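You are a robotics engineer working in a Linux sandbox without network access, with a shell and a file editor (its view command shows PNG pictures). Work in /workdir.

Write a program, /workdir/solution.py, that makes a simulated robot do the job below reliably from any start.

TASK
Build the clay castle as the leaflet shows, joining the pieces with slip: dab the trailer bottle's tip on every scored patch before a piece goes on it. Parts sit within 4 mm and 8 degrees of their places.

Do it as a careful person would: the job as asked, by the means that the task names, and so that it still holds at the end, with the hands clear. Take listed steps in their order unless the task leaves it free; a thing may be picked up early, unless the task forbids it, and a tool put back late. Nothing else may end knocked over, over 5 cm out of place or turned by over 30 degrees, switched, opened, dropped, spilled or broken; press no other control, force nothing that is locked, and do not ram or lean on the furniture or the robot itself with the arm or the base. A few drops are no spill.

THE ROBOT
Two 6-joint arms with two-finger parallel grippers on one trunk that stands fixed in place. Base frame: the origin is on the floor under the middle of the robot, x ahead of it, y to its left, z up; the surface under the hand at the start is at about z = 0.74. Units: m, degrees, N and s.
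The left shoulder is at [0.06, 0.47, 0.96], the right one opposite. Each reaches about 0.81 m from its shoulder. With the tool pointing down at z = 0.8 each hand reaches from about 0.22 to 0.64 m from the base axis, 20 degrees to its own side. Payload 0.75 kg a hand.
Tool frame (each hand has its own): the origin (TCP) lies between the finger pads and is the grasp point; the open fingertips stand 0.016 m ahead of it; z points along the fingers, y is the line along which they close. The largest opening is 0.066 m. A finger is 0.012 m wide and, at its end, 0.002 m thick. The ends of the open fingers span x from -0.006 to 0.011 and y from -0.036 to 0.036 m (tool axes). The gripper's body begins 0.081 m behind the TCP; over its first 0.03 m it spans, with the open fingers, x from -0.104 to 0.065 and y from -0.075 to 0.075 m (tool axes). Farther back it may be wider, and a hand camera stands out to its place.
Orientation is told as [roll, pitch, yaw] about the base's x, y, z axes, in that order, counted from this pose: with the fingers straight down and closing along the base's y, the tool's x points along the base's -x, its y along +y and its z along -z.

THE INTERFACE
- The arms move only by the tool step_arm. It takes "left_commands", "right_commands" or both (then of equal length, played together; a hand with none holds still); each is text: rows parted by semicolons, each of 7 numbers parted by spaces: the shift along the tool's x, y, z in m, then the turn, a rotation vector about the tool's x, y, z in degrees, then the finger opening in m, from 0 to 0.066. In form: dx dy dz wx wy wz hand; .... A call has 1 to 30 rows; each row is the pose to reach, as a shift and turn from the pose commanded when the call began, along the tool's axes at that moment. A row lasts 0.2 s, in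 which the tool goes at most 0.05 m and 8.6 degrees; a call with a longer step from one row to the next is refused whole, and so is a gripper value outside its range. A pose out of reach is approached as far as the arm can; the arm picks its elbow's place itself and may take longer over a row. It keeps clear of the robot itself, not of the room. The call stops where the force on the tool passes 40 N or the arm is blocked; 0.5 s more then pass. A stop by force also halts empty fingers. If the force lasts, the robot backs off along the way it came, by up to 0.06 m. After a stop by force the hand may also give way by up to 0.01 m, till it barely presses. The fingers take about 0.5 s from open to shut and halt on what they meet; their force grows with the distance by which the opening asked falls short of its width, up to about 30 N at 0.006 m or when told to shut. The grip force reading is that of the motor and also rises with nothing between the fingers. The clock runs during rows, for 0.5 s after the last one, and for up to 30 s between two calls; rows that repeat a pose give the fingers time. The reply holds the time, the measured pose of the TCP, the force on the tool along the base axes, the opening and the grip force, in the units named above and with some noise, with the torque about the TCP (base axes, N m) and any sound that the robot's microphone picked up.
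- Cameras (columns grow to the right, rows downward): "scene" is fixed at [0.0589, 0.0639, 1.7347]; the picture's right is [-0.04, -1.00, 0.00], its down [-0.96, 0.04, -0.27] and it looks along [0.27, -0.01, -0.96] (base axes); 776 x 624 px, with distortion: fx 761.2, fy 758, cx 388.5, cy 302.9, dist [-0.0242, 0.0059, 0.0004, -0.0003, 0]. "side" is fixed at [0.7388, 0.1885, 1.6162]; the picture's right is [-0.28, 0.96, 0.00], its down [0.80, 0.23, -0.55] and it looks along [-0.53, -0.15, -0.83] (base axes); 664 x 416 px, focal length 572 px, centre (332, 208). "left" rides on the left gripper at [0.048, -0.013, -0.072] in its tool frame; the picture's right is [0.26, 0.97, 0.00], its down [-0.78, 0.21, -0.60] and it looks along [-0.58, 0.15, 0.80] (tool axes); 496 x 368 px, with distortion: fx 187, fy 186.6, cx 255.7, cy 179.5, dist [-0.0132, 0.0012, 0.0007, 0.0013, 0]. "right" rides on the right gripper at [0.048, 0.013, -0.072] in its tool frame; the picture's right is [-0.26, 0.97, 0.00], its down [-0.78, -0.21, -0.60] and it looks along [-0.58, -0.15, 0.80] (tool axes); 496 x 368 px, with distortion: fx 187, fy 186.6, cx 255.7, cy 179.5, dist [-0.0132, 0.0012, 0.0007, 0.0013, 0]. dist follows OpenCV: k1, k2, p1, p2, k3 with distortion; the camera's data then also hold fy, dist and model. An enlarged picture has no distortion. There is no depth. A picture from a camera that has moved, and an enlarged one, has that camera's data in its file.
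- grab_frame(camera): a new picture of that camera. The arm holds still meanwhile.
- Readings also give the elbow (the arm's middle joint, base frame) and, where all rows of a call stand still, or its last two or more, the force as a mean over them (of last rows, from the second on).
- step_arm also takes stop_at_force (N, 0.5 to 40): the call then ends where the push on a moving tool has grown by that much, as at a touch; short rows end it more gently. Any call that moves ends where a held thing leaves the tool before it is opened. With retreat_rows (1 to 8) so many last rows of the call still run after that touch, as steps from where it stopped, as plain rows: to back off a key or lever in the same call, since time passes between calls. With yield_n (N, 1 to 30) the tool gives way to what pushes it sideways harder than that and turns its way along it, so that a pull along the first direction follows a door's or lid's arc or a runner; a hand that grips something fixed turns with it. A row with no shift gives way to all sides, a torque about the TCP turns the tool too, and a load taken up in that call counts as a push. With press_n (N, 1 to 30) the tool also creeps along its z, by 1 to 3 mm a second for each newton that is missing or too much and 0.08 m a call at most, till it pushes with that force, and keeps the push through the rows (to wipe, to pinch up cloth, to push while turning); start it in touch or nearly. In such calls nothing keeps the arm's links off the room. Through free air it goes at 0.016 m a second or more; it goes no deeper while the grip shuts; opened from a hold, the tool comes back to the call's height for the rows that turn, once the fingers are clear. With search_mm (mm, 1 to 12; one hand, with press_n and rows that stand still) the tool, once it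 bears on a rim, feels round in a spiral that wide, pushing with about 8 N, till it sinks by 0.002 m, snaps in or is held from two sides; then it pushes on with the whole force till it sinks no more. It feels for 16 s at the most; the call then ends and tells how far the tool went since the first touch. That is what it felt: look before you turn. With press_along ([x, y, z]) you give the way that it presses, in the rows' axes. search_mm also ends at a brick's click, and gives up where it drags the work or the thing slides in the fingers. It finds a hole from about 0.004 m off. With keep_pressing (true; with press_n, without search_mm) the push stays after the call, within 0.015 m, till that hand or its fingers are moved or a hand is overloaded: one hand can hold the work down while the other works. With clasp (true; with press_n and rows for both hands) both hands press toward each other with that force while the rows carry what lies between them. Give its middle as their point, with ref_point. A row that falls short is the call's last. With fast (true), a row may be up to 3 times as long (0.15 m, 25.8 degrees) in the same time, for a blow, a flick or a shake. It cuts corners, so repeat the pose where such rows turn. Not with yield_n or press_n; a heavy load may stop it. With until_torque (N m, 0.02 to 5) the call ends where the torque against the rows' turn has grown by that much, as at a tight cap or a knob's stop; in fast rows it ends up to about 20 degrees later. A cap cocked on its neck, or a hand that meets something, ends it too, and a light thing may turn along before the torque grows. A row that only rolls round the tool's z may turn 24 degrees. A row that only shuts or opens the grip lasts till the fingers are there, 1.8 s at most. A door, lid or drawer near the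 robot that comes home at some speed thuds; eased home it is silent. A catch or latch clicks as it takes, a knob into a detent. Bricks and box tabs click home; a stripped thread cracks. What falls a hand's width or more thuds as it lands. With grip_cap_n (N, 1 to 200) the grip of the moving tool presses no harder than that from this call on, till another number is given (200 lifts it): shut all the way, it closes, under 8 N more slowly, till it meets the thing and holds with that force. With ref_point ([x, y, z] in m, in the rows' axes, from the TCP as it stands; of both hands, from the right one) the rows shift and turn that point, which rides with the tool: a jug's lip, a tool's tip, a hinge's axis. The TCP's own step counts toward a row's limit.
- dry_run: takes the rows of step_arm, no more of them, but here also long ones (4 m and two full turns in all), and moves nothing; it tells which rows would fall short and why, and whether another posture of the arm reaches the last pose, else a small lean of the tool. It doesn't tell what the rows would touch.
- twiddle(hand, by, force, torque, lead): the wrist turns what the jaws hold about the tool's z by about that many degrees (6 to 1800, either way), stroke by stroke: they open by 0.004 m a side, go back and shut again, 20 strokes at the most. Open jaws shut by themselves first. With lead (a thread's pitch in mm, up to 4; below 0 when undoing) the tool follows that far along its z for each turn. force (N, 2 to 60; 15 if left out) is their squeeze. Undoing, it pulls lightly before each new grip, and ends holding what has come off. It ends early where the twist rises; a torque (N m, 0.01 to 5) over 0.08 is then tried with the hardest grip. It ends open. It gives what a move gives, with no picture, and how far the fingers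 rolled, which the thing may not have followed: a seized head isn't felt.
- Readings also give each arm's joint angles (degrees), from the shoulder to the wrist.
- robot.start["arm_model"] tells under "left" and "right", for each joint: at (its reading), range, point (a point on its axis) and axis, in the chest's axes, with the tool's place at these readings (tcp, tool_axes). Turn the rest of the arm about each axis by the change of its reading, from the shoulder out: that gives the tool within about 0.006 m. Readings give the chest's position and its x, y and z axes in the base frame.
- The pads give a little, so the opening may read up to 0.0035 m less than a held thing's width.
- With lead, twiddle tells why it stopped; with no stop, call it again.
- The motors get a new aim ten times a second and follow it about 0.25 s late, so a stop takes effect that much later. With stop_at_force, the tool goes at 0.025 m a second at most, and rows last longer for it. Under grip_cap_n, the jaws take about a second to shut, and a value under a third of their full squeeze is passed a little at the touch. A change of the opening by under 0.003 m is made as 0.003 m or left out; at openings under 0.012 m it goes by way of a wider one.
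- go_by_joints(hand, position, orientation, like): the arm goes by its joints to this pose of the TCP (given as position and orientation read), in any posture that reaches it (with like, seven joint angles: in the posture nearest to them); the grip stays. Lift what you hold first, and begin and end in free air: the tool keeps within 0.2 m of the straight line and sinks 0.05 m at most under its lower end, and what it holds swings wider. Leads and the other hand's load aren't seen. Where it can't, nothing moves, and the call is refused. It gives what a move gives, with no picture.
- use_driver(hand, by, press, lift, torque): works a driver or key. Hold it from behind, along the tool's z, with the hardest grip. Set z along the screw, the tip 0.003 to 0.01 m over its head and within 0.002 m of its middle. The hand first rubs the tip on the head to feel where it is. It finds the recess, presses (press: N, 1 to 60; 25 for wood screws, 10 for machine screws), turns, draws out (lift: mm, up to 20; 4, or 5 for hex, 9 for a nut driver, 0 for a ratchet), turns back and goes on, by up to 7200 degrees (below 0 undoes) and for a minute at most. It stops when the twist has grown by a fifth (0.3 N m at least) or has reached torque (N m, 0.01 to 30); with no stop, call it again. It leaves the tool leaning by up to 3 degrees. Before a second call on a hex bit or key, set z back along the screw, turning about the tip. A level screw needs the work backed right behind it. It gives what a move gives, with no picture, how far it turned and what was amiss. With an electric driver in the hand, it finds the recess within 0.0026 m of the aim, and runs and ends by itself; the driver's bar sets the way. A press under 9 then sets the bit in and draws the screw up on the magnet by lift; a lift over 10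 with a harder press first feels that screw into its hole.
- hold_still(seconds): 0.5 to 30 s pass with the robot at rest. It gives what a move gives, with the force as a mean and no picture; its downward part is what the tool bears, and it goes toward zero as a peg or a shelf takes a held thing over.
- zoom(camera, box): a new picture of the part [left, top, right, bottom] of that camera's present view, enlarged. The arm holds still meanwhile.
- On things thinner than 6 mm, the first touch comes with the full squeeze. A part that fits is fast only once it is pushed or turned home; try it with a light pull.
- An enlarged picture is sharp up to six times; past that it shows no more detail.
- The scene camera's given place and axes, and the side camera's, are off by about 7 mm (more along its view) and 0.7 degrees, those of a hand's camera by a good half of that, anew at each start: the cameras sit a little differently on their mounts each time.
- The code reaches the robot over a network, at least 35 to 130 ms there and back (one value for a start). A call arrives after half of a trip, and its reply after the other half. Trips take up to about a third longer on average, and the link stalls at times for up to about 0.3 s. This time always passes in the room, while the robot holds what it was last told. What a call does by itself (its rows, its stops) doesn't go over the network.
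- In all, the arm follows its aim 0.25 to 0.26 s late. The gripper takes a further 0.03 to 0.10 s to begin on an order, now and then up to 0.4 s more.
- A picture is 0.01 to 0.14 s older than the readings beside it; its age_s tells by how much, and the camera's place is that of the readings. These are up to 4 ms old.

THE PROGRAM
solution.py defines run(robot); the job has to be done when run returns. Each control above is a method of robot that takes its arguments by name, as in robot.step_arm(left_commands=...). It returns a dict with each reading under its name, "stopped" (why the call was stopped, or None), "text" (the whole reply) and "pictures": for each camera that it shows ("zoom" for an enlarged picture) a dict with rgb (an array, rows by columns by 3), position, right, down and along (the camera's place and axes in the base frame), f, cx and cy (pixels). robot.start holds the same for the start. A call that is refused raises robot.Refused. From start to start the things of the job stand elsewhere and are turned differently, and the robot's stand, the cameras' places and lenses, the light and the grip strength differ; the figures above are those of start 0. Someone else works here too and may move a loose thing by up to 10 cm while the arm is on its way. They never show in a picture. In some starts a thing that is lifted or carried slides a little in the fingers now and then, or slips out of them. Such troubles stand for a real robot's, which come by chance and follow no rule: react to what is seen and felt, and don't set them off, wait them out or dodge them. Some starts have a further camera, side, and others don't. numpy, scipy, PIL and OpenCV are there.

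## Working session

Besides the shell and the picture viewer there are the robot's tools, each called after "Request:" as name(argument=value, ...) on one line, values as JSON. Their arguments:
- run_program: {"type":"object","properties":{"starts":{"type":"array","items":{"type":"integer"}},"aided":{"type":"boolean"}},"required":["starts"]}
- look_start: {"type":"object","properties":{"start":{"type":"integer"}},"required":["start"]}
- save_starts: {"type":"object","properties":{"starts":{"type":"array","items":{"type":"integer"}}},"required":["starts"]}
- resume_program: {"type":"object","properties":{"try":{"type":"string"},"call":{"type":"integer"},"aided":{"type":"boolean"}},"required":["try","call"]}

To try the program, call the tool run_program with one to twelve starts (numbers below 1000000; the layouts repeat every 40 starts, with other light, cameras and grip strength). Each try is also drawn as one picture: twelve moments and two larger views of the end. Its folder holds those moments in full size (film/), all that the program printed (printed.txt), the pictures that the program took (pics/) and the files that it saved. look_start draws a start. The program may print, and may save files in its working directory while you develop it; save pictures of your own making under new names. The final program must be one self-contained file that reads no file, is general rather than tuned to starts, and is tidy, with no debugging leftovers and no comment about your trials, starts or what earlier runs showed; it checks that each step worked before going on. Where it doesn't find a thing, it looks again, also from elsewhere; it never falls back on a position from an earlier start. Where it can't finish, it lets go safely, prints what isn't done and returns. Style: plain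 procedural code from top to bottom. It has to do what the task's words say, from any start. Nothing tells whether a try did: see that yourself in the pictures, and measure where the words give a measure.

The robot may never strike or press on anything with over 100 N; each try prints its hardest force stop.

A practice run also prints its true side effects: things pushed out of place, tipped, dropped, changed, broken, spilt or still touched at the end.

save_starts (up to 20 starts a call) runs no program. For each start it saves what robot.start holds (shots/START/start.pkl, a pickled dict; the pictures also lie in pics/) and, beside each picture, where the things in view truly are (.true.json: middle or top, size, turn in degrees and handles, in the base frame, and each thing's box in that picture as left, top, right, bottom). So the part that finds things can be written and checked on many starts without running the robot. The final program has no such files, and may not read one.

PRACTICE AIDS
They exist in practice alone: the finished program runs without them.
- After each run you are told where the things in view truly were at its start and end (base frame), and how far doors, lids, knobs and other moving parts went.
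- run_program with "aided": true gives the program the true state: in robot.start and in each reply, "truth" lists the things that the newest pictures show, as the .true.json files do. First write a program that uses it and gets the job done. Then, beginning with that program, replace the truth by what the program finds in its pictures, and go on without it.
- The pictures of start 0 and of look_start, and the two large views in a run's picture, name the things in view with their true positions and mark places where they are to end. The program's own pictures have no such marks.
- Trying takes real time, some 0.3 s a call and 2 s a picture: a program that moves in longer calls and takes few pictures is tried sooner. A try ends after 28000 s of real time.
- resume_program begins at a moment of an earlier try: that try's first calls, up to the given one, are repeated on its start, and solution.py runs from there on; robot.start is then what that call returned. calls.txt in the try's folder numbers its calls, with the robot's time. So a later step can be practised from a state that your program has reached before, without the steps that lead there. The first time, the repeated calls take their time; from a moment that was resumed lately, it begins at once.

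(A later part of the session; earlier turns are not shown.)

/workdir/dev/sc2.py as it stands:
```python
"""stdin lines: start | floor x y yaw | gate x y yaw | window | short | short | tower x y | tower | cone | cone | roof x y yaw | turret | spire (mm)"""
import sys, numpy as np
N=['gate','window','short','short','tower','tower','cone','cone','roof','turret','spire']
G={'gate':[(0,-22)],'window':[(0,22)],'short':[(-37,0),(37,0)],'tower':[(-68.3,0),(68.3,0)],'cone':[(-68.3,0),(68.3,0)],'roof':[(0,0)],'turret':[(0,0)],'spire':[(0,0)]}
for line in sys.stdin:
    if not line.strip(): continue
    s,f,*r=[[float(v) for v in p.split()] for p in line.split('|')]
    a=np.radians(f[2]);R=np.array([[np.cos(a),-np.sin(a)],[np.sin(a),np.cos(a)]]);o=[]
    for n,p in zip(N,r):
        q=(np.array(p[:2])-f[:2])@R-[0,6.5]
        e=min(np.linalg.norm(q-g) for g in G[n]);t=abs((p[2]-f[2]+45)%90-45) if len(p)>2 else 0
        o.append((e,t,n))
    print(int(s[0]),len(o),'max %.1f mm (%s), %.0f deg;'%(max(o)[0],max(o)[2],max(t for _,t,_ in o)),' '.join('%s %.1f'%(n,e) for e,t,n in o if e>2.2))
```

Request:
run_program(starts=[7012,7013,7014,7015,7016,7017,7018,7019,7020,7021,7022,7023])

```text
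start 7012: the program ran to its end; ended at 926 s after 482 calls; force stops 0; side effects: none; picture: runs/070_start7012/film.png
truly, at the start (base frame, m): castle floor middle [0.369, 0.03, 0.753], turned -90.0 degrees; gate wall middle [0.323, 0.22, 0.776], turned -90.0 degrees; window wall middle [0.395, 0.205, 0.776], turned -90.0 degrees; short wall middle [0.222, 0.297, 0.776], turned -79.0 degrees; round tower middle [0.422, 0.322, 0.783], turned -84.0 degrees; cone roof middle [0.248, -0.089, 0.769], turned -127.0 degrees; short wall middle [0.348, 0.16, 0.776], turned -2.0 degrees; round tower middle [0.32, 0.405, 0.757], turned -1.0 degrees; cone roof middle [0.283, -0.171, 0.769], turned -57.0 degrees; battlement roof middle [0.375, -0.148, 0.758], turned -90.0 degrees; square turret middle [0.225, 0.086, 0.762], turned -63.0 degrees; pyramid spire middle [0.225, 0.013, 0.765], turned 16.0 degrees; wire scoring tool middle [0.473, 0.309, 0.746], turned -86.0 degrees; slip trailer bottle middle [0.345, -0.255, 0.829], turned -90.0 degrees; wooden spoon middle [0.512, 0.45, 0.747], turned -89.0 degrees; large clay slab middle [0.628, 0.355, 0.756], turned -85.0 degrees
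truly, at the end (base frame, m): castle floor middle [0.369, 0.03, 0.753], turned -90.0 degrees; gate wall middle [0.352, 0.031, 0.786], turned -90.0 degrees; window wall middle [0.397, 0.031, 0.786], turned -90.0 degrees; short wall middle [0.376, -0.006, 0.786], turned 178.0 degrees; round tower middle [0.375, 0.1, 0.794], turned -77.0 degrees; cone roof middle [0.376, 0.1, 0.849], turned -64.0 degrees; short wall middle [0.374, 0.068, 0.786], turned 0.0 degrees; round tower middle [0.375, -0.039, 0.793], turned 96.0 degrees; cone roof middle [0.375, -0.038, 0.849], turned -41.0 degrees; battlement roof middle [0.375, 0.032, 0.824], turned 90.0 degrees; square turret middle [0.375, 0.033, 0.838], turned 0.0 degrees; pyramid spire middle [0.376, 0.032, 0.869], turned 90.0 degrees; slip brush middle [0.468, 0.52, 0.746], turned -93.0 degrees; black engobe brush middle [0.468, 0.75, 0.746], turned -88.0 degrees; slip trailer bottle middle [0.344, -0.254, 0.829], turned -90.0 degrees; wooden spoon middle [0.512, 0.45, 0.747], turned -89.0 degrees

start 7013: the program ran to its end; ended at 974 s after 496 calls; force stops 0; side effects: none; picture: runs/070_start7013/film.png
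truly, at the start (base frame, m): castle floor middle [0.369, -0.07, 0.753], turned -90.0 degrees; gate wall middle [0.323, 0.12, 0.776], turned -90.0 degrees; window wall middle [0.395, 0.105, 0.776], turned -90.0 degrees; short wall middle [0.421, 0.218, 0.776], turned -119.0 degrees; round tower middle [0.3, 0.21, 0.783], turned 179.0 degrees; cone roof middle [0.225, -0.165, 0.769], turned 178.0 degrees; short wall middle [0.38, 0.19, 0.776], turned -111.0 degrees; round tower middle [0.215, 0.051, 0.783], turned -19.0 degrees; cone roof middle [0.283, -0.104, 0.769], turned -6.0 degrees; battlement roof middle [0.327, -0.233, 0.758], turned 116.0 degrees; square turret middle [0.28, 0.137, 0.762], turned 156.0 degrees; pyramid spire middle [0.265, -0.022, 0.765], turned 125.0 degrees; clay pieces board middle [0.315, -0.07, 0.744], turned -90.0 degrees; wire scoring tool middle [0.473, 0.209, 0.746], turned -86.0 degrees; slip trailer bottle middle [0.345, -0.355, 0.829], turned -90.0 degrees; castle leaflet middle [0.572, -0.09, 0.873], turned -90.0 degrees
truly, at the end (base frame, m): castle floor middle [0.368, -0.069, 0.753], turned -90.0 degrees; gate wall middle [0.353, -0.068, 0.786], turned 90.0 degrees; window wall middle [0.398, -0.068, 0.786], turned 90.0 degrees; short wall middle [0.376, -0.106, 0.786], turned 180.0 degrees; round tower middle [0.376, -0.137, 0.793], turned -165.0 degrees; cone roof middle [0.376, -0.137, 0.849], turned 102.0 degrees; short wall middle [0.374, -0.031, 0.786], turned 180.0 degrees; round tower middle [0.374, -0.002, 0.794], turned 69.0 degrees; cone roof middle [0.375, -0.002, 0.85], turned 99.0 degrees; battlement roof middle [0.375, -0.068, 0.823], turned 90.0 degrees; square turret middle [0.375, -0.068, 0.839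], turned -90.0 degrees; pyramid spire middle [0.375, -0.068, 0.87], turned 90.0 degrees; slip trailer bottle middle [0.342, -0.359, 0.829], turned -89.0 degrees; black engobe brush middle [0.468, 0.65, 0.746], turned -88.0 degrees; trailer stand middle [0.342, -0.357, 0.786], turned -91.0 degrees; slip brush middle [0.468, 0.42, 0.746], turned -93.0 degrees

start 7014: the program ran to its end; ended at 1028 s after 532 calls; force stops 0; side effects: none; picture: runs/070_start7014/film.png
truly, at the start (base frame, m): castle floor middle [0.468, -0.02, 0.753], turned -90.0 degrees; gate wall middle [0.423, 0.17, 0.776], turned -90.0 degrees; window wall middle [0.495, 0.155, 0.776], turned -90.0 degrees; short wall middle [0.393, -0.122, 0.776], turned 3.0 degrees; round tower middle [0.489, 0.302, 0.783], turned 28.0 degrees; cone roof middle [0.31, -0.315, 0.769], turned 122.0 degrees; short wall middle [0.342, 0.271, 0.776], turned 18.0 degrees; round tower middle [0.328, -0.061, 0.783], turned -89.0 degrees; cone roof middle [0.325, -0.216, 0.769], turned -10.0 degrees; battlement roof middle [0.496, -0.192, 0.758], turned -149.0 degrees; square turret middle [0.331, 0.008, 0.762], turned -73.0 degrees; pyramid spire middle [0.308, 0.15, 0.765], turned 177.0 degrees; slip trailer bottle middle [0.445, -0.305, 0.829], turned -90.0 degrees; trailer stand middle [0.445, -0.305, 0.786], turned -90.0 degrees; clay pieces board middle [0.415, -0.02, 0.744], turned -90.0 degrees; castle leaflet middle [0.672, -0.04, 0.873], turned -90.0 degrees
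truly, at the end (base frame, m): castle floor middle [0.466, -0.022, 0.753], turned -90.0 degrees; gate wall middle [0.451, -0.022, 0.786], turned -89.0 degrees; window wall middle [0.496, -0.023, 0.786], turned -90.0 degrees; short wall middle [0.472, 0.014, 0.786], turned -1.0 degrees; round tower middle [0.472, -0.091, 0.794], turned -71.0 degrees; cone roof middle [0.472, -0.089, 0.849], turned -72.0 degrees; short wall middle [0.475, -0.059, 0.786], turned 0.0 degrees; round tower middle [0.472, 0.046, 0.794], turned -149.0 degrees; cone roof middle [0.473, 0.046, 0.85], turned -175.0 degrees; battlement roof middle [0.471, -0.024, 0.824], turned -89.0 degrees; square turret middle [0.473, -0.022, 0.838], turned 90.0 degrees; pyramid spire middle [0.473, -0.023, 0.87], turned -89.0 degrees; slip trailer bottle middle [0.442, -0.307, 0.829], turned -90.0 degrees; black engobe brush middle [0.568, 0.7, 0.746], turned -88.0 degrees; trailer stand middle [0.443, -0.306, 0.786], turned -91.0 degrees; slip brush middle [0.568, 0.47, 0.746], turned -93.0 degrees
805 s: the tower is not where the right hand expected it

start 7015: the program ran to its end; ended at 974 s after 514 calls; force stops 0; side effects: none; picture: runs/070_start7015/film.png
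truly, at the start (base frame, m): castle floor middle [0.469, -0.02, 0.753], turned -90.0 degrees; gate wall middle [0.423, 0.17, 0.776], turned -90.0 degrees; window wall middle [0.495, 0.155, 0.776], turned -90.0 degrees; short wall middle [0.503, 0.254, 0.776], turned -75.0 degrees; round tower middle [0.385, -0.028, 0.783], turned -151.0 degrees; cone roof middle [0.317, -0.029, 0.769], turned 164.0 degrees; short wall middle [0.385, 0.163, 0.776], turned 79.0 degrees; round tower middle [0.301, 0.036, 0.783], turned -54.0 degrees; cone roof middle [0.326, -0.285, 0.769], turned -50.0 degrees; battlement roof middle [0.508, -0.196, 0.758], turned 162.0 degrees; square turret middle [0.388, 0.293, 0.762], turned -49.0 degrees; pyramid spire middle [0.31, 0.162, 0.765], turned -132.0 degrees; slip trailer bottle middle [0.445, -0.305, 0.829], turned -90.0 degrees; clay pieces board middle [0.415, -0.02, 0.744], turned -90.0 degrees; trailer stand middle [0.445, -0.305, 0.786], turned -90.0 degrees; castle leaflet middle [0.672, -0.04, 0.873], turned -90.0 degrees
truly, at the end (base frame, m): castle floor middle [0.469, -0.02, 0.753], turned -90.0 degrees; gate wall middle [0.453, -0.021, 0.786], turned 90.0 degrees; window wall middle [0.497, -0.018, 0.786], turned -90.0 degrees; short wall middle [0.474, -0.057, 0.786], turned 179.0 degrees; round tower middle [0.474, 0.049, 0.794], turned 136.0 degrees; cone roof middle [0.473, 0.05, 0.849], turned -167.0 degrees; short wall middle [0.475, 0.019, 0.786], turned 0.0 degrees; round tower middle [0.475, -0.089, 0.794], turned -111.0 degrees; cone roof middle [0.473, -0.089, 0.849], turned 25.0 degrees; battlement roof middle [0.474, -0.02, 0.823], turned -90.0 degrees; square turret middle [0.474, -0.019, 0.838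], turned 180.0 degrees; pyramid spire middle [0.474, -0.02, 0.869], turned -90.0 degrees; slip trailer bottle middle [0.443, -0.308, 0.829], turned -84.0 degrees; trailer stand middle [0.444, -0.306, 0.786], turned -91.0 degrees; slip brush middle [0.568, 0.47, 0.746], turned -93.0 degrees
truly, parts that move: right table drawer slides from 0 (shut) to 320 (open) mm: 0 at the start, 0 to 0 on the way, 0 at the end

start 7016: the program ran to its end; ended at 972 s after 502 calls; force stops 0; side effects: none; picture: runs/070_start7016/film.png
truly, at the start (base frame, m): castle floor middle [0.397, -0.168, 0.753], turned 93.0 degrees; gate wall middle [0.323, 0.02, 0.776], turned -90.0 degrees; window wall middle [0.395, 0.005, 0.776], turned -90.0 degrees; short wall middle [0.307, -0.277, 0.776], turned 99.0 degrees; round tower middle [0.215, 0.207, 0.758], turned 0.0 degrees; cone roof middle [0.215, -0.137, 0.769], turned 55.0 degrees; short wall middle [0.424, 0.098, 0.776], turned -37.0 degrees; round tower middle [0.255, 0.067, 0.783], turned 20.0 degrees; cone roof middle [0.272, -0.368, 0.769], turned -68.0 degrees; battlement roof middle [0.375, -0.348, 0.758], turned -90.0 degrees; square turret middle [0.212, -0.058, 0.762], turned -150.0 degrees; pyramid spire middle [0.306, -0.19, 0.765], turned -27.0 degrees; slip trailer bottle middle [0.345, -0.455, 0.829], turned -90.0 degrees; clay pieces board middle [0.315, -0.17, 0.744], turned -90.0 degrees; wire scoring tool middle [0.473, 0.109, 0.746], turned -86.0 degrees; trailer stand middle [0.345, -0.455, 0.786], turned -90.0 degrees
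truly, at the end (base frame, m): castle floor middle [0.397, -0.168, 0.753], turned 93.0 degrees; gate wall middle [0.414, -0.167, 0.786], turned -87.0 degrees; window wall middle [0.369, -0.169, 0.786], turned -87.0 degrees; short wall middle [0.393, -0.206, 0.786], turned 2.0 degrees; round tower middle [0.387, -0.1, 0.794], turned -166.0 degrees; cone roof middle [0.387, -0.1, 0.849], turned -17.0 degrees; short wall middle [0.388, -0.13, 0.786], turned -178.0 degrees; round tower middle [0.395, -0.237, 0.794], turned -9.0 degrees; cone roof middle [0.394, -0.237, 0.849], turned -48.0 degrees; battlement roof middle [0.39, -0.169, 0.823], turned -87.0 degrees; square turret middle [0.39, -0.166, 0.838], turned -87.0 degrees; pyramid spire middle [0.39, -0.168, 0.869], turned -87.0 degrees; slip trailer bottle middle [0.341, -0.456, 0.829], turned -91.0 degrees; trailer stand middle [0.342, -0.456, 0.786], turned -91.0 degrees; black engobe brush middle [0.468, 0.55, 0.746], turned -88.0 degrees; slip brush middle [0.468, 0.32, 0.746], turned -93.0 degrees

start 7017: the program ran to its end; ended at 1037 s after 531 calls; force stops 0; side effects: none; picture: runs/070_start7017/film.png
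truly, at the start (base frame, m): castle floor middle [0.419, -0.02, 0.753], turned -90.0 degrees; gate wall middle [0.373, 0.17, 0.776], turned -90.0 degrees; window wall middle [0.445, 0.155, 0.776], turned -90.0 degrees; short wall middle [0.318, -0.13, 0.776], turned -19.0 degrees; round tower middle [0.477, 0.353, 0.758], turned 177.0 degrees; cone roof middle [0.28, -0.318, 0.769], turned -1.0 degrees; short wall middle [0.303, 0.145, 0.776], turned -109.0 degrees; round tower middle [0.265, 0.216, 0.783], turned -72.0 degrees; cone roof middle [0.273, -0.222, 0.769], turned 28.0 degrees; battlement roof middle [0.43, -0.175, 0.758], turned 93.0 degrees; square turret middle [0.251, -0.012, 0.762], turned 57.0 degrees; pyramid spire middle [0.277, 0.041, 0.765], turned -95.0 degrees; slip trailer bottle middle [0.395, -0.305, 0.829], turned -90.0 degrees; clay pieces board middle [0.365, -0.02, 0.744], turned -90.0 degrees; trailer stand middle [0.395, -0.305, 0.786], turned -90.0 degrees; wire scoring tool middle [0.523, 0.259, 0.746], turned -86.0 degrees
truly, at the end (base frame, m): castle floor middle [0.418, -0.02, 0.753], turned -90.0 degrees; gate wall middle [0.403, -0.02, 0.786], turned -90.0 degrees; window wall middle [0.447, -0.019, 0.786], turned 90.0 degrees; short wall middle [0.424, -0.056, 0.786], turned -1.0 degrees; round tower middle [0.424, 0.049, 0.793], turned 20.0 degrees; cone roof middle [0.424, -0.087, 0.849], turned -3.0 degrees; short wall middle [0.424, 0.019, 0.786], turned 1.0 degrees; round tower middle [0.426, -0.087, 0.794], turned -86.0 degrees; cone roof middle [0.424, 0.049, 0.849], turned -123.0 degrees; battlement roof middle [0.424, -0.021, 0.823], turned 90.0 degrees; square turret middle [0.424, -0.02, 0.838], turned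 -1.0 degrees; pyramid spire middle [0.424, -0.02, 0.869], turned 180.0 degrees; slip trailer bottle middle [0.391, -0.306, 0.829], turned -92.0 degrees; black engobe brush middle [0.518, 0.7, 0.746], turned -88.0 degrees; slip brush middle [0.518, 0.47, 0.746], turned -93.0 degrees; trailer stand middle [0.391, -0.306, 0.786], turned -90.0 degrees
621 s: the right hand lost its hold

start 7018: the program ran to its end; ended at 1046 s after 547 calls; force stops 0; side effects: none; picture: runs/070_start7018/film.png
truly, at the start (base frame, m): castle floor middle [0.469, 0.03, 0.753], turned -90.0 degrees; gate wall middle [0.423, 0.22, 0.776], turned -90.0 degrees; window wall middle [0.495, 0.205, 0.776], turned -90.0 degrees; short wall middle [0.403, 0.355, 0.776], turned -150.0 degrees; round tower middle [0.308, 0.243, 0.783], turned 16.0 degrees; cone roof middle [0.364, -0.261, 0.769], turned 170.0 degrees; short wall middle [0.303, 0.091, 0.776], turned 89.0 degrees; round tower middle [0.339, 0.305, 0.783], turned -175.0 degrees; cone roof middle [0.304, -0.159, 0.769], turned 15.0 degrees; battlement roof middle [0.509, -0.128, 0.758], turned -169.0 degrees; square turret middle [0.411, -0.115, 0.762], turned -113.0 degrees; pyramid spire middle [0.399, -0.188, 0.765], turned 19.0 degrees; slip trailer bottle middle [0.445, -0.255, 0.829], turned -90.0 degrees; wire scoring tool middle [0.573, 0.309, 0.746], turned -86.0 degrees; clay pieces board middle [0.415, 0.03, 0.744], turned -90.0 degrees; wooden spoon middle [0.612, 0.45, 0.747], turned -89.0 degrees
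truly, at the end (base frame, m): castle floor middle [0.469, 0.03, 0.753], turned -90.0 degrees; gate wall middle [0.453, 0.031, 0.786], turned 90.0 degrees; window wall middle [0.498, 0.032, 0.786], turned 90.0 degrees; short wall middle [0.476, -0.007, 0.786], turned 0.0 degrees; round tower middle [0.475, 0.099, 0.793], turned -135.0 degrees; cone roof middle [0.474, -0.037, 0.849], turned -145.0 degrees; short wall middle [0.476, 0.066, 0.786], turned 179.0 degrees; round tower middle [0.476, -0.038, 0.794], turned 155.0 degrees; cone roof middle [0.476, 0.099, 0.849], turned 16.0 degrees; battlement roof middle [0.475, 0.031, 0.823], turned -90.0 degrees; square turret middle [0.473, 0.03, 0.838], turned -90.0 degrees; pyramid spire middle [0.474, 0.031, 0.87], turned 90.0 degrees; slip brush middle [0.568, 0.52, 0.746], turned -93.0 degrees; black engobe brush middle [0.568, 0.75, 0.746], turned -88.0 degrees; slip trailer bottle middle [0.441, -0.257, 0.829], turned -89.0 degrees; trailer stand middle [0.443, -0.256, 0.786], turned -90.0 degrees
67 s: the turret is not where the right hand expected it

start 7019: the program ran to its end; ended at 1259 s after 638 calls; force stops 0; side effects: none; picture: runs/070_start7019/film.png
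truly, at the start (base frame, m): castle floor middle [0.518, -0.136, 0.753], turned -93.0 degrees; gate wall middle [0.473, 0.07, 0.776], turned -90.0 degrees; window wall middle [0.545, 0.055, 0.776], turned -90.0 degrees; short wall middle [0.609, -0.001, 0.769], turned -178.0 degrees; round tower middle [0.412, 0.101, 0.783], turned -37.0 degrees; cone roof middle [0.409, -0.342, 0.769], turned 107.0 degrees; short wall middle [0.35, 0.013, 0.776], turned -98.0 degrees; round tower middle [0.615, 0.19, 0.768], turned -26.0 degrees; cone roof middle [0.36, -0.409, 0.769], turned -105.0 degrees; battlement roof middle [0.509, -0.305, 0.758], turned -89.0 degrees; square turret middle [0.364, 0.237, 0.754], turned 164.0 degrees; pyramid spire middle [0.381, -0.094, 0.765], turned -155.0 degrees; slip trailer bottle middle [0.495, -0.405, 0.829], turned -90.0 degrees; trailer stand middle [0.495, -0.405, 0.786], turned -90.0 degrees; clay pieces board middle [0.465, -0.12, 0.744], turned -90.0 degrees; castle leaflet middle [0.722, -0.14, 0.873], turned -90.0 degrees
truly, at the end (base frame, m): castle floor middle [0.518, -0.135, 0.753], turned -93.0 degrees; gate wall middle [0.504, -0.133, 0.786], turned -93.0 degrees; window wall middle [0.546, -0.138, 0.786], turned -93.0 degrees; short wall middle [0.527, -0.098, 0.786], turned 176.0 degrees; round tower middle [0.529, -0.067, 0.794], turned -148.0 degrees; cone roof middle [0.529, -0.067, 0.849], turned -122.0 degrees; short wall middle [0.523, -0.171, 0.786], turned 176.0 degrees; round tower middle [0.521, -0.203, 0.794], turned 97.0 degrees; cone roof middle [0.522, -0.204, 0.849], turned -138.0 degrees; battlement roof middle [0.523, -0.135, 0.823], turned 87.0 degrees; square turret middle [0.525, -0.136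, 0.838], turned 176.0 degrees; pyramid spire middle [0.525, -0.135, 0.869], turned -94.0 degrees; slip trailer bottle middle [0.496, -0.404, 0.829], turned -93.0 degrees; trailer stand middle [0.495, -0.405, 0.786], turned -90.0 degrees
truly, parts that move: right table drawer slides from 0 (shut) to 320 (open) mm: 0 at the start, 0 to 0 on the way, 0 at the end
125 s: the short wall is not where it seemed to lie
231 s: the right arm cannot reach there

start 7020: the program ran to its end; ended at 981 s after 525 calls; force stops 0; side effects: none; picture: runs/070_start7020/film.png
truly, at the start (base frame, m): castle floor middle [0.445, -0.156, 0.753], turned 92.0 degrees; gate wall middle [0.423, 0.07, 0.776], turned -90.0 degrees; window wall middle [0.495, 0.055, 0.776], turned -90.0 degrees; short wall middle [0.322, 0.112, 0.776], turned 14.0 degrees; round tower middle [0.573, 0.205, 0.768], turned 102.0 degrees; cone roof middle [0.33, -0.251, 0.769], turned -20.0 degrees; short wall middle [0.304, 0.15, 0.776], turned -122.0 degrees; round tower middle [0.373, 0.197, 0.783], turned 121.0 degrees; cone roof middle [0.309, -0.413, 0.769], turned -99.0 degrees; battlement roof middle [0.461, -0.319, 0.758], turned -12.0 degrees; square turret middle [0.348, 0.03, 0.762], turned 155.0 degrees; pyramid spire middle [0.304, -0.168, 0.765], turned -18.0 degrees; slip trailer bottle middle [0.445, -0.405, 0.829], turned -90.0 degrees; clay pieces board middle [0.415, -0.12, 0.744], turned -90.0 degrees; trailer stand middle [0.445, -0.405, 0.786], turned -90.0 degrees; castle leaflet middle [0.672, -0.14, 0.873], turned -90.0 degrees
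truly, at the end (base frame, m): castle floor middle [0.446, -0.156, 0.753], turned 92.0 degrees; gate wall middle [0.462, -0.154, 0.786], turned -88.0 degrees; window wall middle [0.417, -0.155, 0.786], turned -88.0 degrees; short wall middle [0.442, -0.192, 0.786], turned -179.0 degrees; round tower middle [0.438, -0.088, 0.794], turned -9.0 degrees; cone roof middle [0.443, -0.224, 0.85], turned -47.0 degrees; short wall middle [0.437, -0.119, 0.786], turned -178.0 degrees; round tower middle [0.443, -0.225, 0.793], turned 124.0 degrees; cone roof middle [0.439, -0.086, 0.849], turned -52.0 degrees; battlement roof middle [0.439, -0.154, 0.823], turned 92.0 degrees; square turret middle [0.439, -0.155, 0.838], turned 92.0 degrees; pyramid spire middle [0.439, -0.156, 0.869], turned 2.0 degrees; slip trailer bottle middle [0.442, -0.407, 0.829], turned -90.0 degrees; trailer stand middle [0.442, -0.405, 0.786], turned -91.0 degrees; black engobe brush middle [0.568, 0.6, 0.746], turned -88.0 degrees; slip brush middle [0.568, 0.37, 0.746], turned -93.0 degrees

start 7021: the program ran to its end; ended at 1012 s after 522 calls; force stops 0; side effects: none; picture: runs/070_start7021/film.png
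truly, at the start (base frame, m): castle floor middle [0.468, -0.02, 0.753], turned -90.0 degrees; gate wall middle [0.423, 0.17, 0.776], turned -90.0 degrees; window wall middle [0.495, 0.155, 0.776], turned -90.0 degrees; short wall middle [0.302, 0.281, 0.776], turned 27.0 degrees; round tower middle [0.315, 0.163, 0.783], turned 26.0 degrees; cone roof middle [0.375, -0.311, 0.769], turned 91.0 degrees; short wall middle [0.353, 0.299, 0.776], turned 14.0 degrees; round tower middle [0.357, 0.254, 0.783], turned -94.0 degrees; cone roof middle [0.312, -0.261, 0.769], turned 97.0 degrees; battlement roof middle [0.513, -0.188, 0.758], turned -65.0 degrees; square turret middle [0.401, -0.157, 0.762], turned -63.0 degrees; pyramid spire middle [0.359, 0.013, 0.765], turned 170.0 degrees; clay pieces board middle [0.415, -0.02, 0.744], turned -90.0 degrees; slip trailer bottle middle [0.445, -0.305, 0.829], turned -90.0 degrees; trailer stand middle [0.445, -0.305, 0.786], turned -90.0 degrees; castle leaflet middle [0.672, -0.04, 0.873], turned -90.0 degrees
truly, at the end (base frame, m): castle floor middle [0.468, -0.02, 0.753], turned -90.0 degrees; gate wall middle [0.452, -0.02, 0.786], turned 90.0 degrees; window wall middle [0.497, -0.019, 0.786], turned -89.0 degrees; short wall middle [0.476, -0.057, 0.786], turned -1.0 degrees; round tower middle [0.474, 0.049, 0.794], turned -139.0 degrees; cone roof middle [0.475, -0.09, 0.849], turned -119.0 degrees; short wall middle [0.474, 0.017, 0.786], turned 179.0 degrees; round tower middle [0.475, -0.088, 0.793], turned 58.0 degrees; cone roof middle [0.474, 0.048, 0.85], turned -98.0 degrees; battlement roof middle [0.475, -0.019, 0.823], turned 90.0 degrees; square turret middle [0.475, -0.019, 0.838], turned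 -90.0 degrees; pyramid spire middle [0.476, -0.02, 0.869], turned 179.0 degrees; slip trailer bottle middle [0.439, -0.308, 0.829], turned -92.0 degrees; black engobe brush middle [0.568, 0.7, 0.746], turned -88.0 degrees; trailer stand middle [0.44, -0.308, 0.786], turned -91.0 degrees; slip brush middle [0.568, 0.47, 0.746], turned -93.0 degrees

start 7022: the program ran to its end; ended at 959 s after 523 calls; force stops 0; side effects: none; picture: runs/070_start7022/film.png
truly, at the start (base frame, m): castle floor middle [0.418, -0.12, 0.753], turned -90.0 degrees; gate wall middle [0.373, 0.07, 0.776], turned -90.0 degrees; window wall middle [0.445, 0.055, 0.776], turned -90.0 degrees; short wall middle [0.344, -0.036, 0.776], turned -96.0 degrees; round tower middle [0.539, 0.088, 0.759], turned 87.0 degrees; cone roof middle [0.254, -0.316, 0.769], turned 75.0 degrees; short wall middle [0.405, 0.203, 0.776], turned -57.0 degrees; round tower middle [0.473, 0.153, 0.783], turned -116.0 degrees; cone roof middle [0.309, -0.412, 0.769], turned -33.0 degrees; battlement roof middle [0.425, -0.298, 0.758], turned -90.0 degrees; square turret middle [0.315, -0.121, 0.762], turned -4.0 degrees; pyramid spire middle [0.254, -0.158, 0.765], turned 84.0 degrees; slip trailer bottle middle [0.395, -0.405, 0.829], turned -90.0 degrees; trailer stand middle [0.395, -0.405, 0.786], turned -90.0 degrees; castle leaflet middle [0.622, -0.14, 0.873], turned -90.0 degrees; clay pieces board middle [0.365, -0.12, 0.744], turned -90.0 degrees
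truly, at the end (base frame, m): castle floor middle [0.419, -0.12, 0.753], turned -90.0 degrees; gate wall middle [0.403, -0.119, 0.786], turned -90.0 degrees; window wall middle [0.448, -0.121, 0.786], turned -90.0 degrees; short wall middle [0.426, -0.083, 0.786], turned 0.0 degrees; round tower middle [0.425, -0.052, 0.793], turned 57.0 degrees; cone roof middle [0.425, -0.053, 0.849], turned 13.0 degrees; short wall middle [0.426, -0.156, 0.786], turned 0.0 degrees; round tower middle [0.426, -0.189, 0.794], turned -100.0 degrees; cone roof middle [0.426, -0.188, 0.85], turned 132.0 degrees; battlement roof middle [0.425, -0.119, 0.823], turned -90.0 degrees; square turret middle [0.425, -0.121, 0.838], turned 0.0 degrees; pyramid spire middle [0.424, -0.12, 0.869], turned 90.0 degrees; slip trailer bottle middle [0.395, -0.404, 0.829], turned -90.0 degrees; trailer stand middle [0.395, -0.405, 0.786], turned -90.0 degrees; slip brush middle [0.518, 0.37, 0.746], turned -93.0 degrees
423 s: the roof is not where the right hand expected it

start 7023: the program ran to its end; ended at 1054 s after 545 calls; force stops 0; side effects: none; picture: runs/070_start7023/film.png
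truly, at the start (base frame, m): castle floor middle [0.373, -0.069, 0.753], turned -91.0 degrees; gate wall middle [0.331, 0.122, 0.776], turned -91.0 degrees; window wall middle [0.403, 0.106, 0.776], turned -91.0 degrees; short wall middle [0.262, -0.006, 0.776], turned 117.0 degrees; round tower middle [0.419, 0.231, 0.783], turned -26.0 degrees; cone roof middle [0.206, -0.203, 0.769], turned -162.0 degrees; short wall middle [0.209, 0.08, 0.776], turned -135.0 degrees; round tower middle [0.271, 0.248, 0.783], turned 104.0 degrees; cone roof middle [0.246, -0.277, 0.769], turned 140.0 degrees; battlement roof middle [0.342, -0.264, 0.758], turned 160.0 degrees; square turret middle [0.211, -0.021, 0.762], turned -22.0 degrees; pyramid spire middle [0.21, -0.115, 0.765], turned 36.0 degrees; slip trailer bottle middle [0.345, -0.353, 0.829], turned -91.0 degrees; trailer stand middle [0.345, -0.353, 0.786], turned -91.0 degrees; clay pieces board middle [0.32, -0.068, 0.744], turned -91.0 degrees; castle leaflet middle [0.572, -0.09, 0.873], turned -90.0 degrees
truly, at the end (base frame, m): castle floor middle [0.373, -0.068, 0.753], turned -91.0 degrees; gate wall middle [0.357, -0.068, 0.786], turned -91.0 degrees; window wall middle [0.403, -0.068, 0.786], turned -90.0 degrees; short wall middle [0.381, -0.031, 0.786], turned 179.0 degrees; round tower middle [0.379, -0.138, 0.794], turned -11.0 degrees; cone roof middle [0.382, -0.001, 0.849], turned 122.0 degrees; short wall middle [0.38, -0.105, 0.786], turned -1.0 degrees; round tower middle [0.381, -0.002, 0.794], turned 17.0 degrees; cone roof middle [0.378, -0.138, 0.849], turned 63.0 degrees; battlement roof middle [0.381, -0.069, 0.823], turned -91.0 degrees; square turret middle [0.382, -0.07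, 0.838], turned -2.0 degrees; pyramid spire middle [0.38, -0.069, 0.869], turned -1.0 degrees; slip trailer bottle middle [0.34, -0.357, 0.829], turned -101.0 degrees; black engobe brush middle [0.468, 0.65, 0.746], turned -88.0 degrees; trailer stand middle [0.342, -0.355, 0.786], turned -91.0 degrees; slip brush middle [0.468, 0.42, 0.746], turned -93.0 degrees
716 s: the fingers did not get around the spire
```

```bash
cd /workdir/dev; python3 sc2.py <<'EOF'
7012|369 30 -90|352 31 -90|397 31 -90|376 -6 178|374 68 0|375 100|375 -39|376 100|375 -38|375 32 90|375 33 0|376 32 90
7013|368 -69 -90|353 -68 90|398 -68 90|376 -106 180|374 -31 180|376 -137|374 -2|376 -137|375 -2|375 -68 90|375 -68 -90|375 -68 90
7014|466 -22 -90|451 -22 -89|496 -23 -90|472 14 -1|475 -59 0|472 -91|472 46|472 -89|473 46|471 -24 -89|473 -22 90|473 -23 -89
7015|469 -20 -90|453 -21 90|497 -18 -90|474 -57 179|475 19 0|474 49|475 -89|473 50|473 -89|474 -20 -90|474 -19 180|474 -20 -90
7016|397 -168 93|414 -167 -87|369 -169 -87|393 -206 2|388 -130 -178|387 -100|395 -237|387 -100|394 -237|390 -169 -87|390 -166 -87|390 -168 -87
7017|418 -20 -90|403 -20 -90|447 -19 90|424 -56 -1|424 19 1|424 49|426 -87|424 -87|424 49|424 -21 90|424 -20 -1|424 -20 180
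7018|469 30 -90|453 31 90|498 32 90|476 -7 0|476 66 179|475 99|476 -38|474 -37|476 99|475 31 -90|473 30 -90|474 31 90
7019|518 -135 -93|504 -133 -93|546 -138 -93|527 -98 176|523 -171 176|529 -67|521 -203|529 -67|522 -204|523 -135 87|525 -136 176|525 -135 -94
7020|446 -156 92|462 -154 -88|417 -155 -88|442 -192 -179|437 -119 -178|438 -88|443 -225|443 -224|439 -86|439 -154 92|439 -155 92|439 -156 2
7021|468 -20 -90|452 -20 90|497 -19 -89|476 -57 -1|474 17 179|474 49|475 -88|475 -90|474 48|475 -19 90|475 -19 -90|476 -20 179
7022|419 -120 -90|403 -119 -90|448 -121 -90|426 -83 0|426 -156 0|425 -52|426 -189|425 -53|426 -188|425 -119 -90|425 -121 0|424 -120 90
7023|373 -68 -91|357 -68 -91|403 -68 -90|381 -31 179|380 -105 -1|379 -138|381 -2|382 -1|378 -138|381 -69 -91|382 -70 -2|380 -69 -1
EOF
```

```text
7012 11 max 3.0 mm (turret), 2 deg; turret 3.0
7013 11 max 1.8 mm (window), 0 deg; 
7014 11 max 2.5 mm (roof), 1 deg; short 2.5 roof 2.5
7015 11 max 3.0 mm (cone), 1 deg; cone 3.0 cone 2.6
7016 11 max 2.4 mm (turret), 1 deg; turret 2.4
7017 11 max 2.1 mm (short), 1 deg; 
7018 11 max 2.5 mm (turret), 1 deg; turret 2.5
7019 11 max 1.9 mm (gate), 1 deg; 
7020 11 max 2.7 mm (cone), 1 deg; cone 2.7 roof 2.3
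7021 11 max 1.8 mm (cone), 1 deg; 
7022 11 max 1.5 mm (spire), 0 deg; 
7023 11 max 3.1 mm (turret), 1 deg; turret 3.1
```

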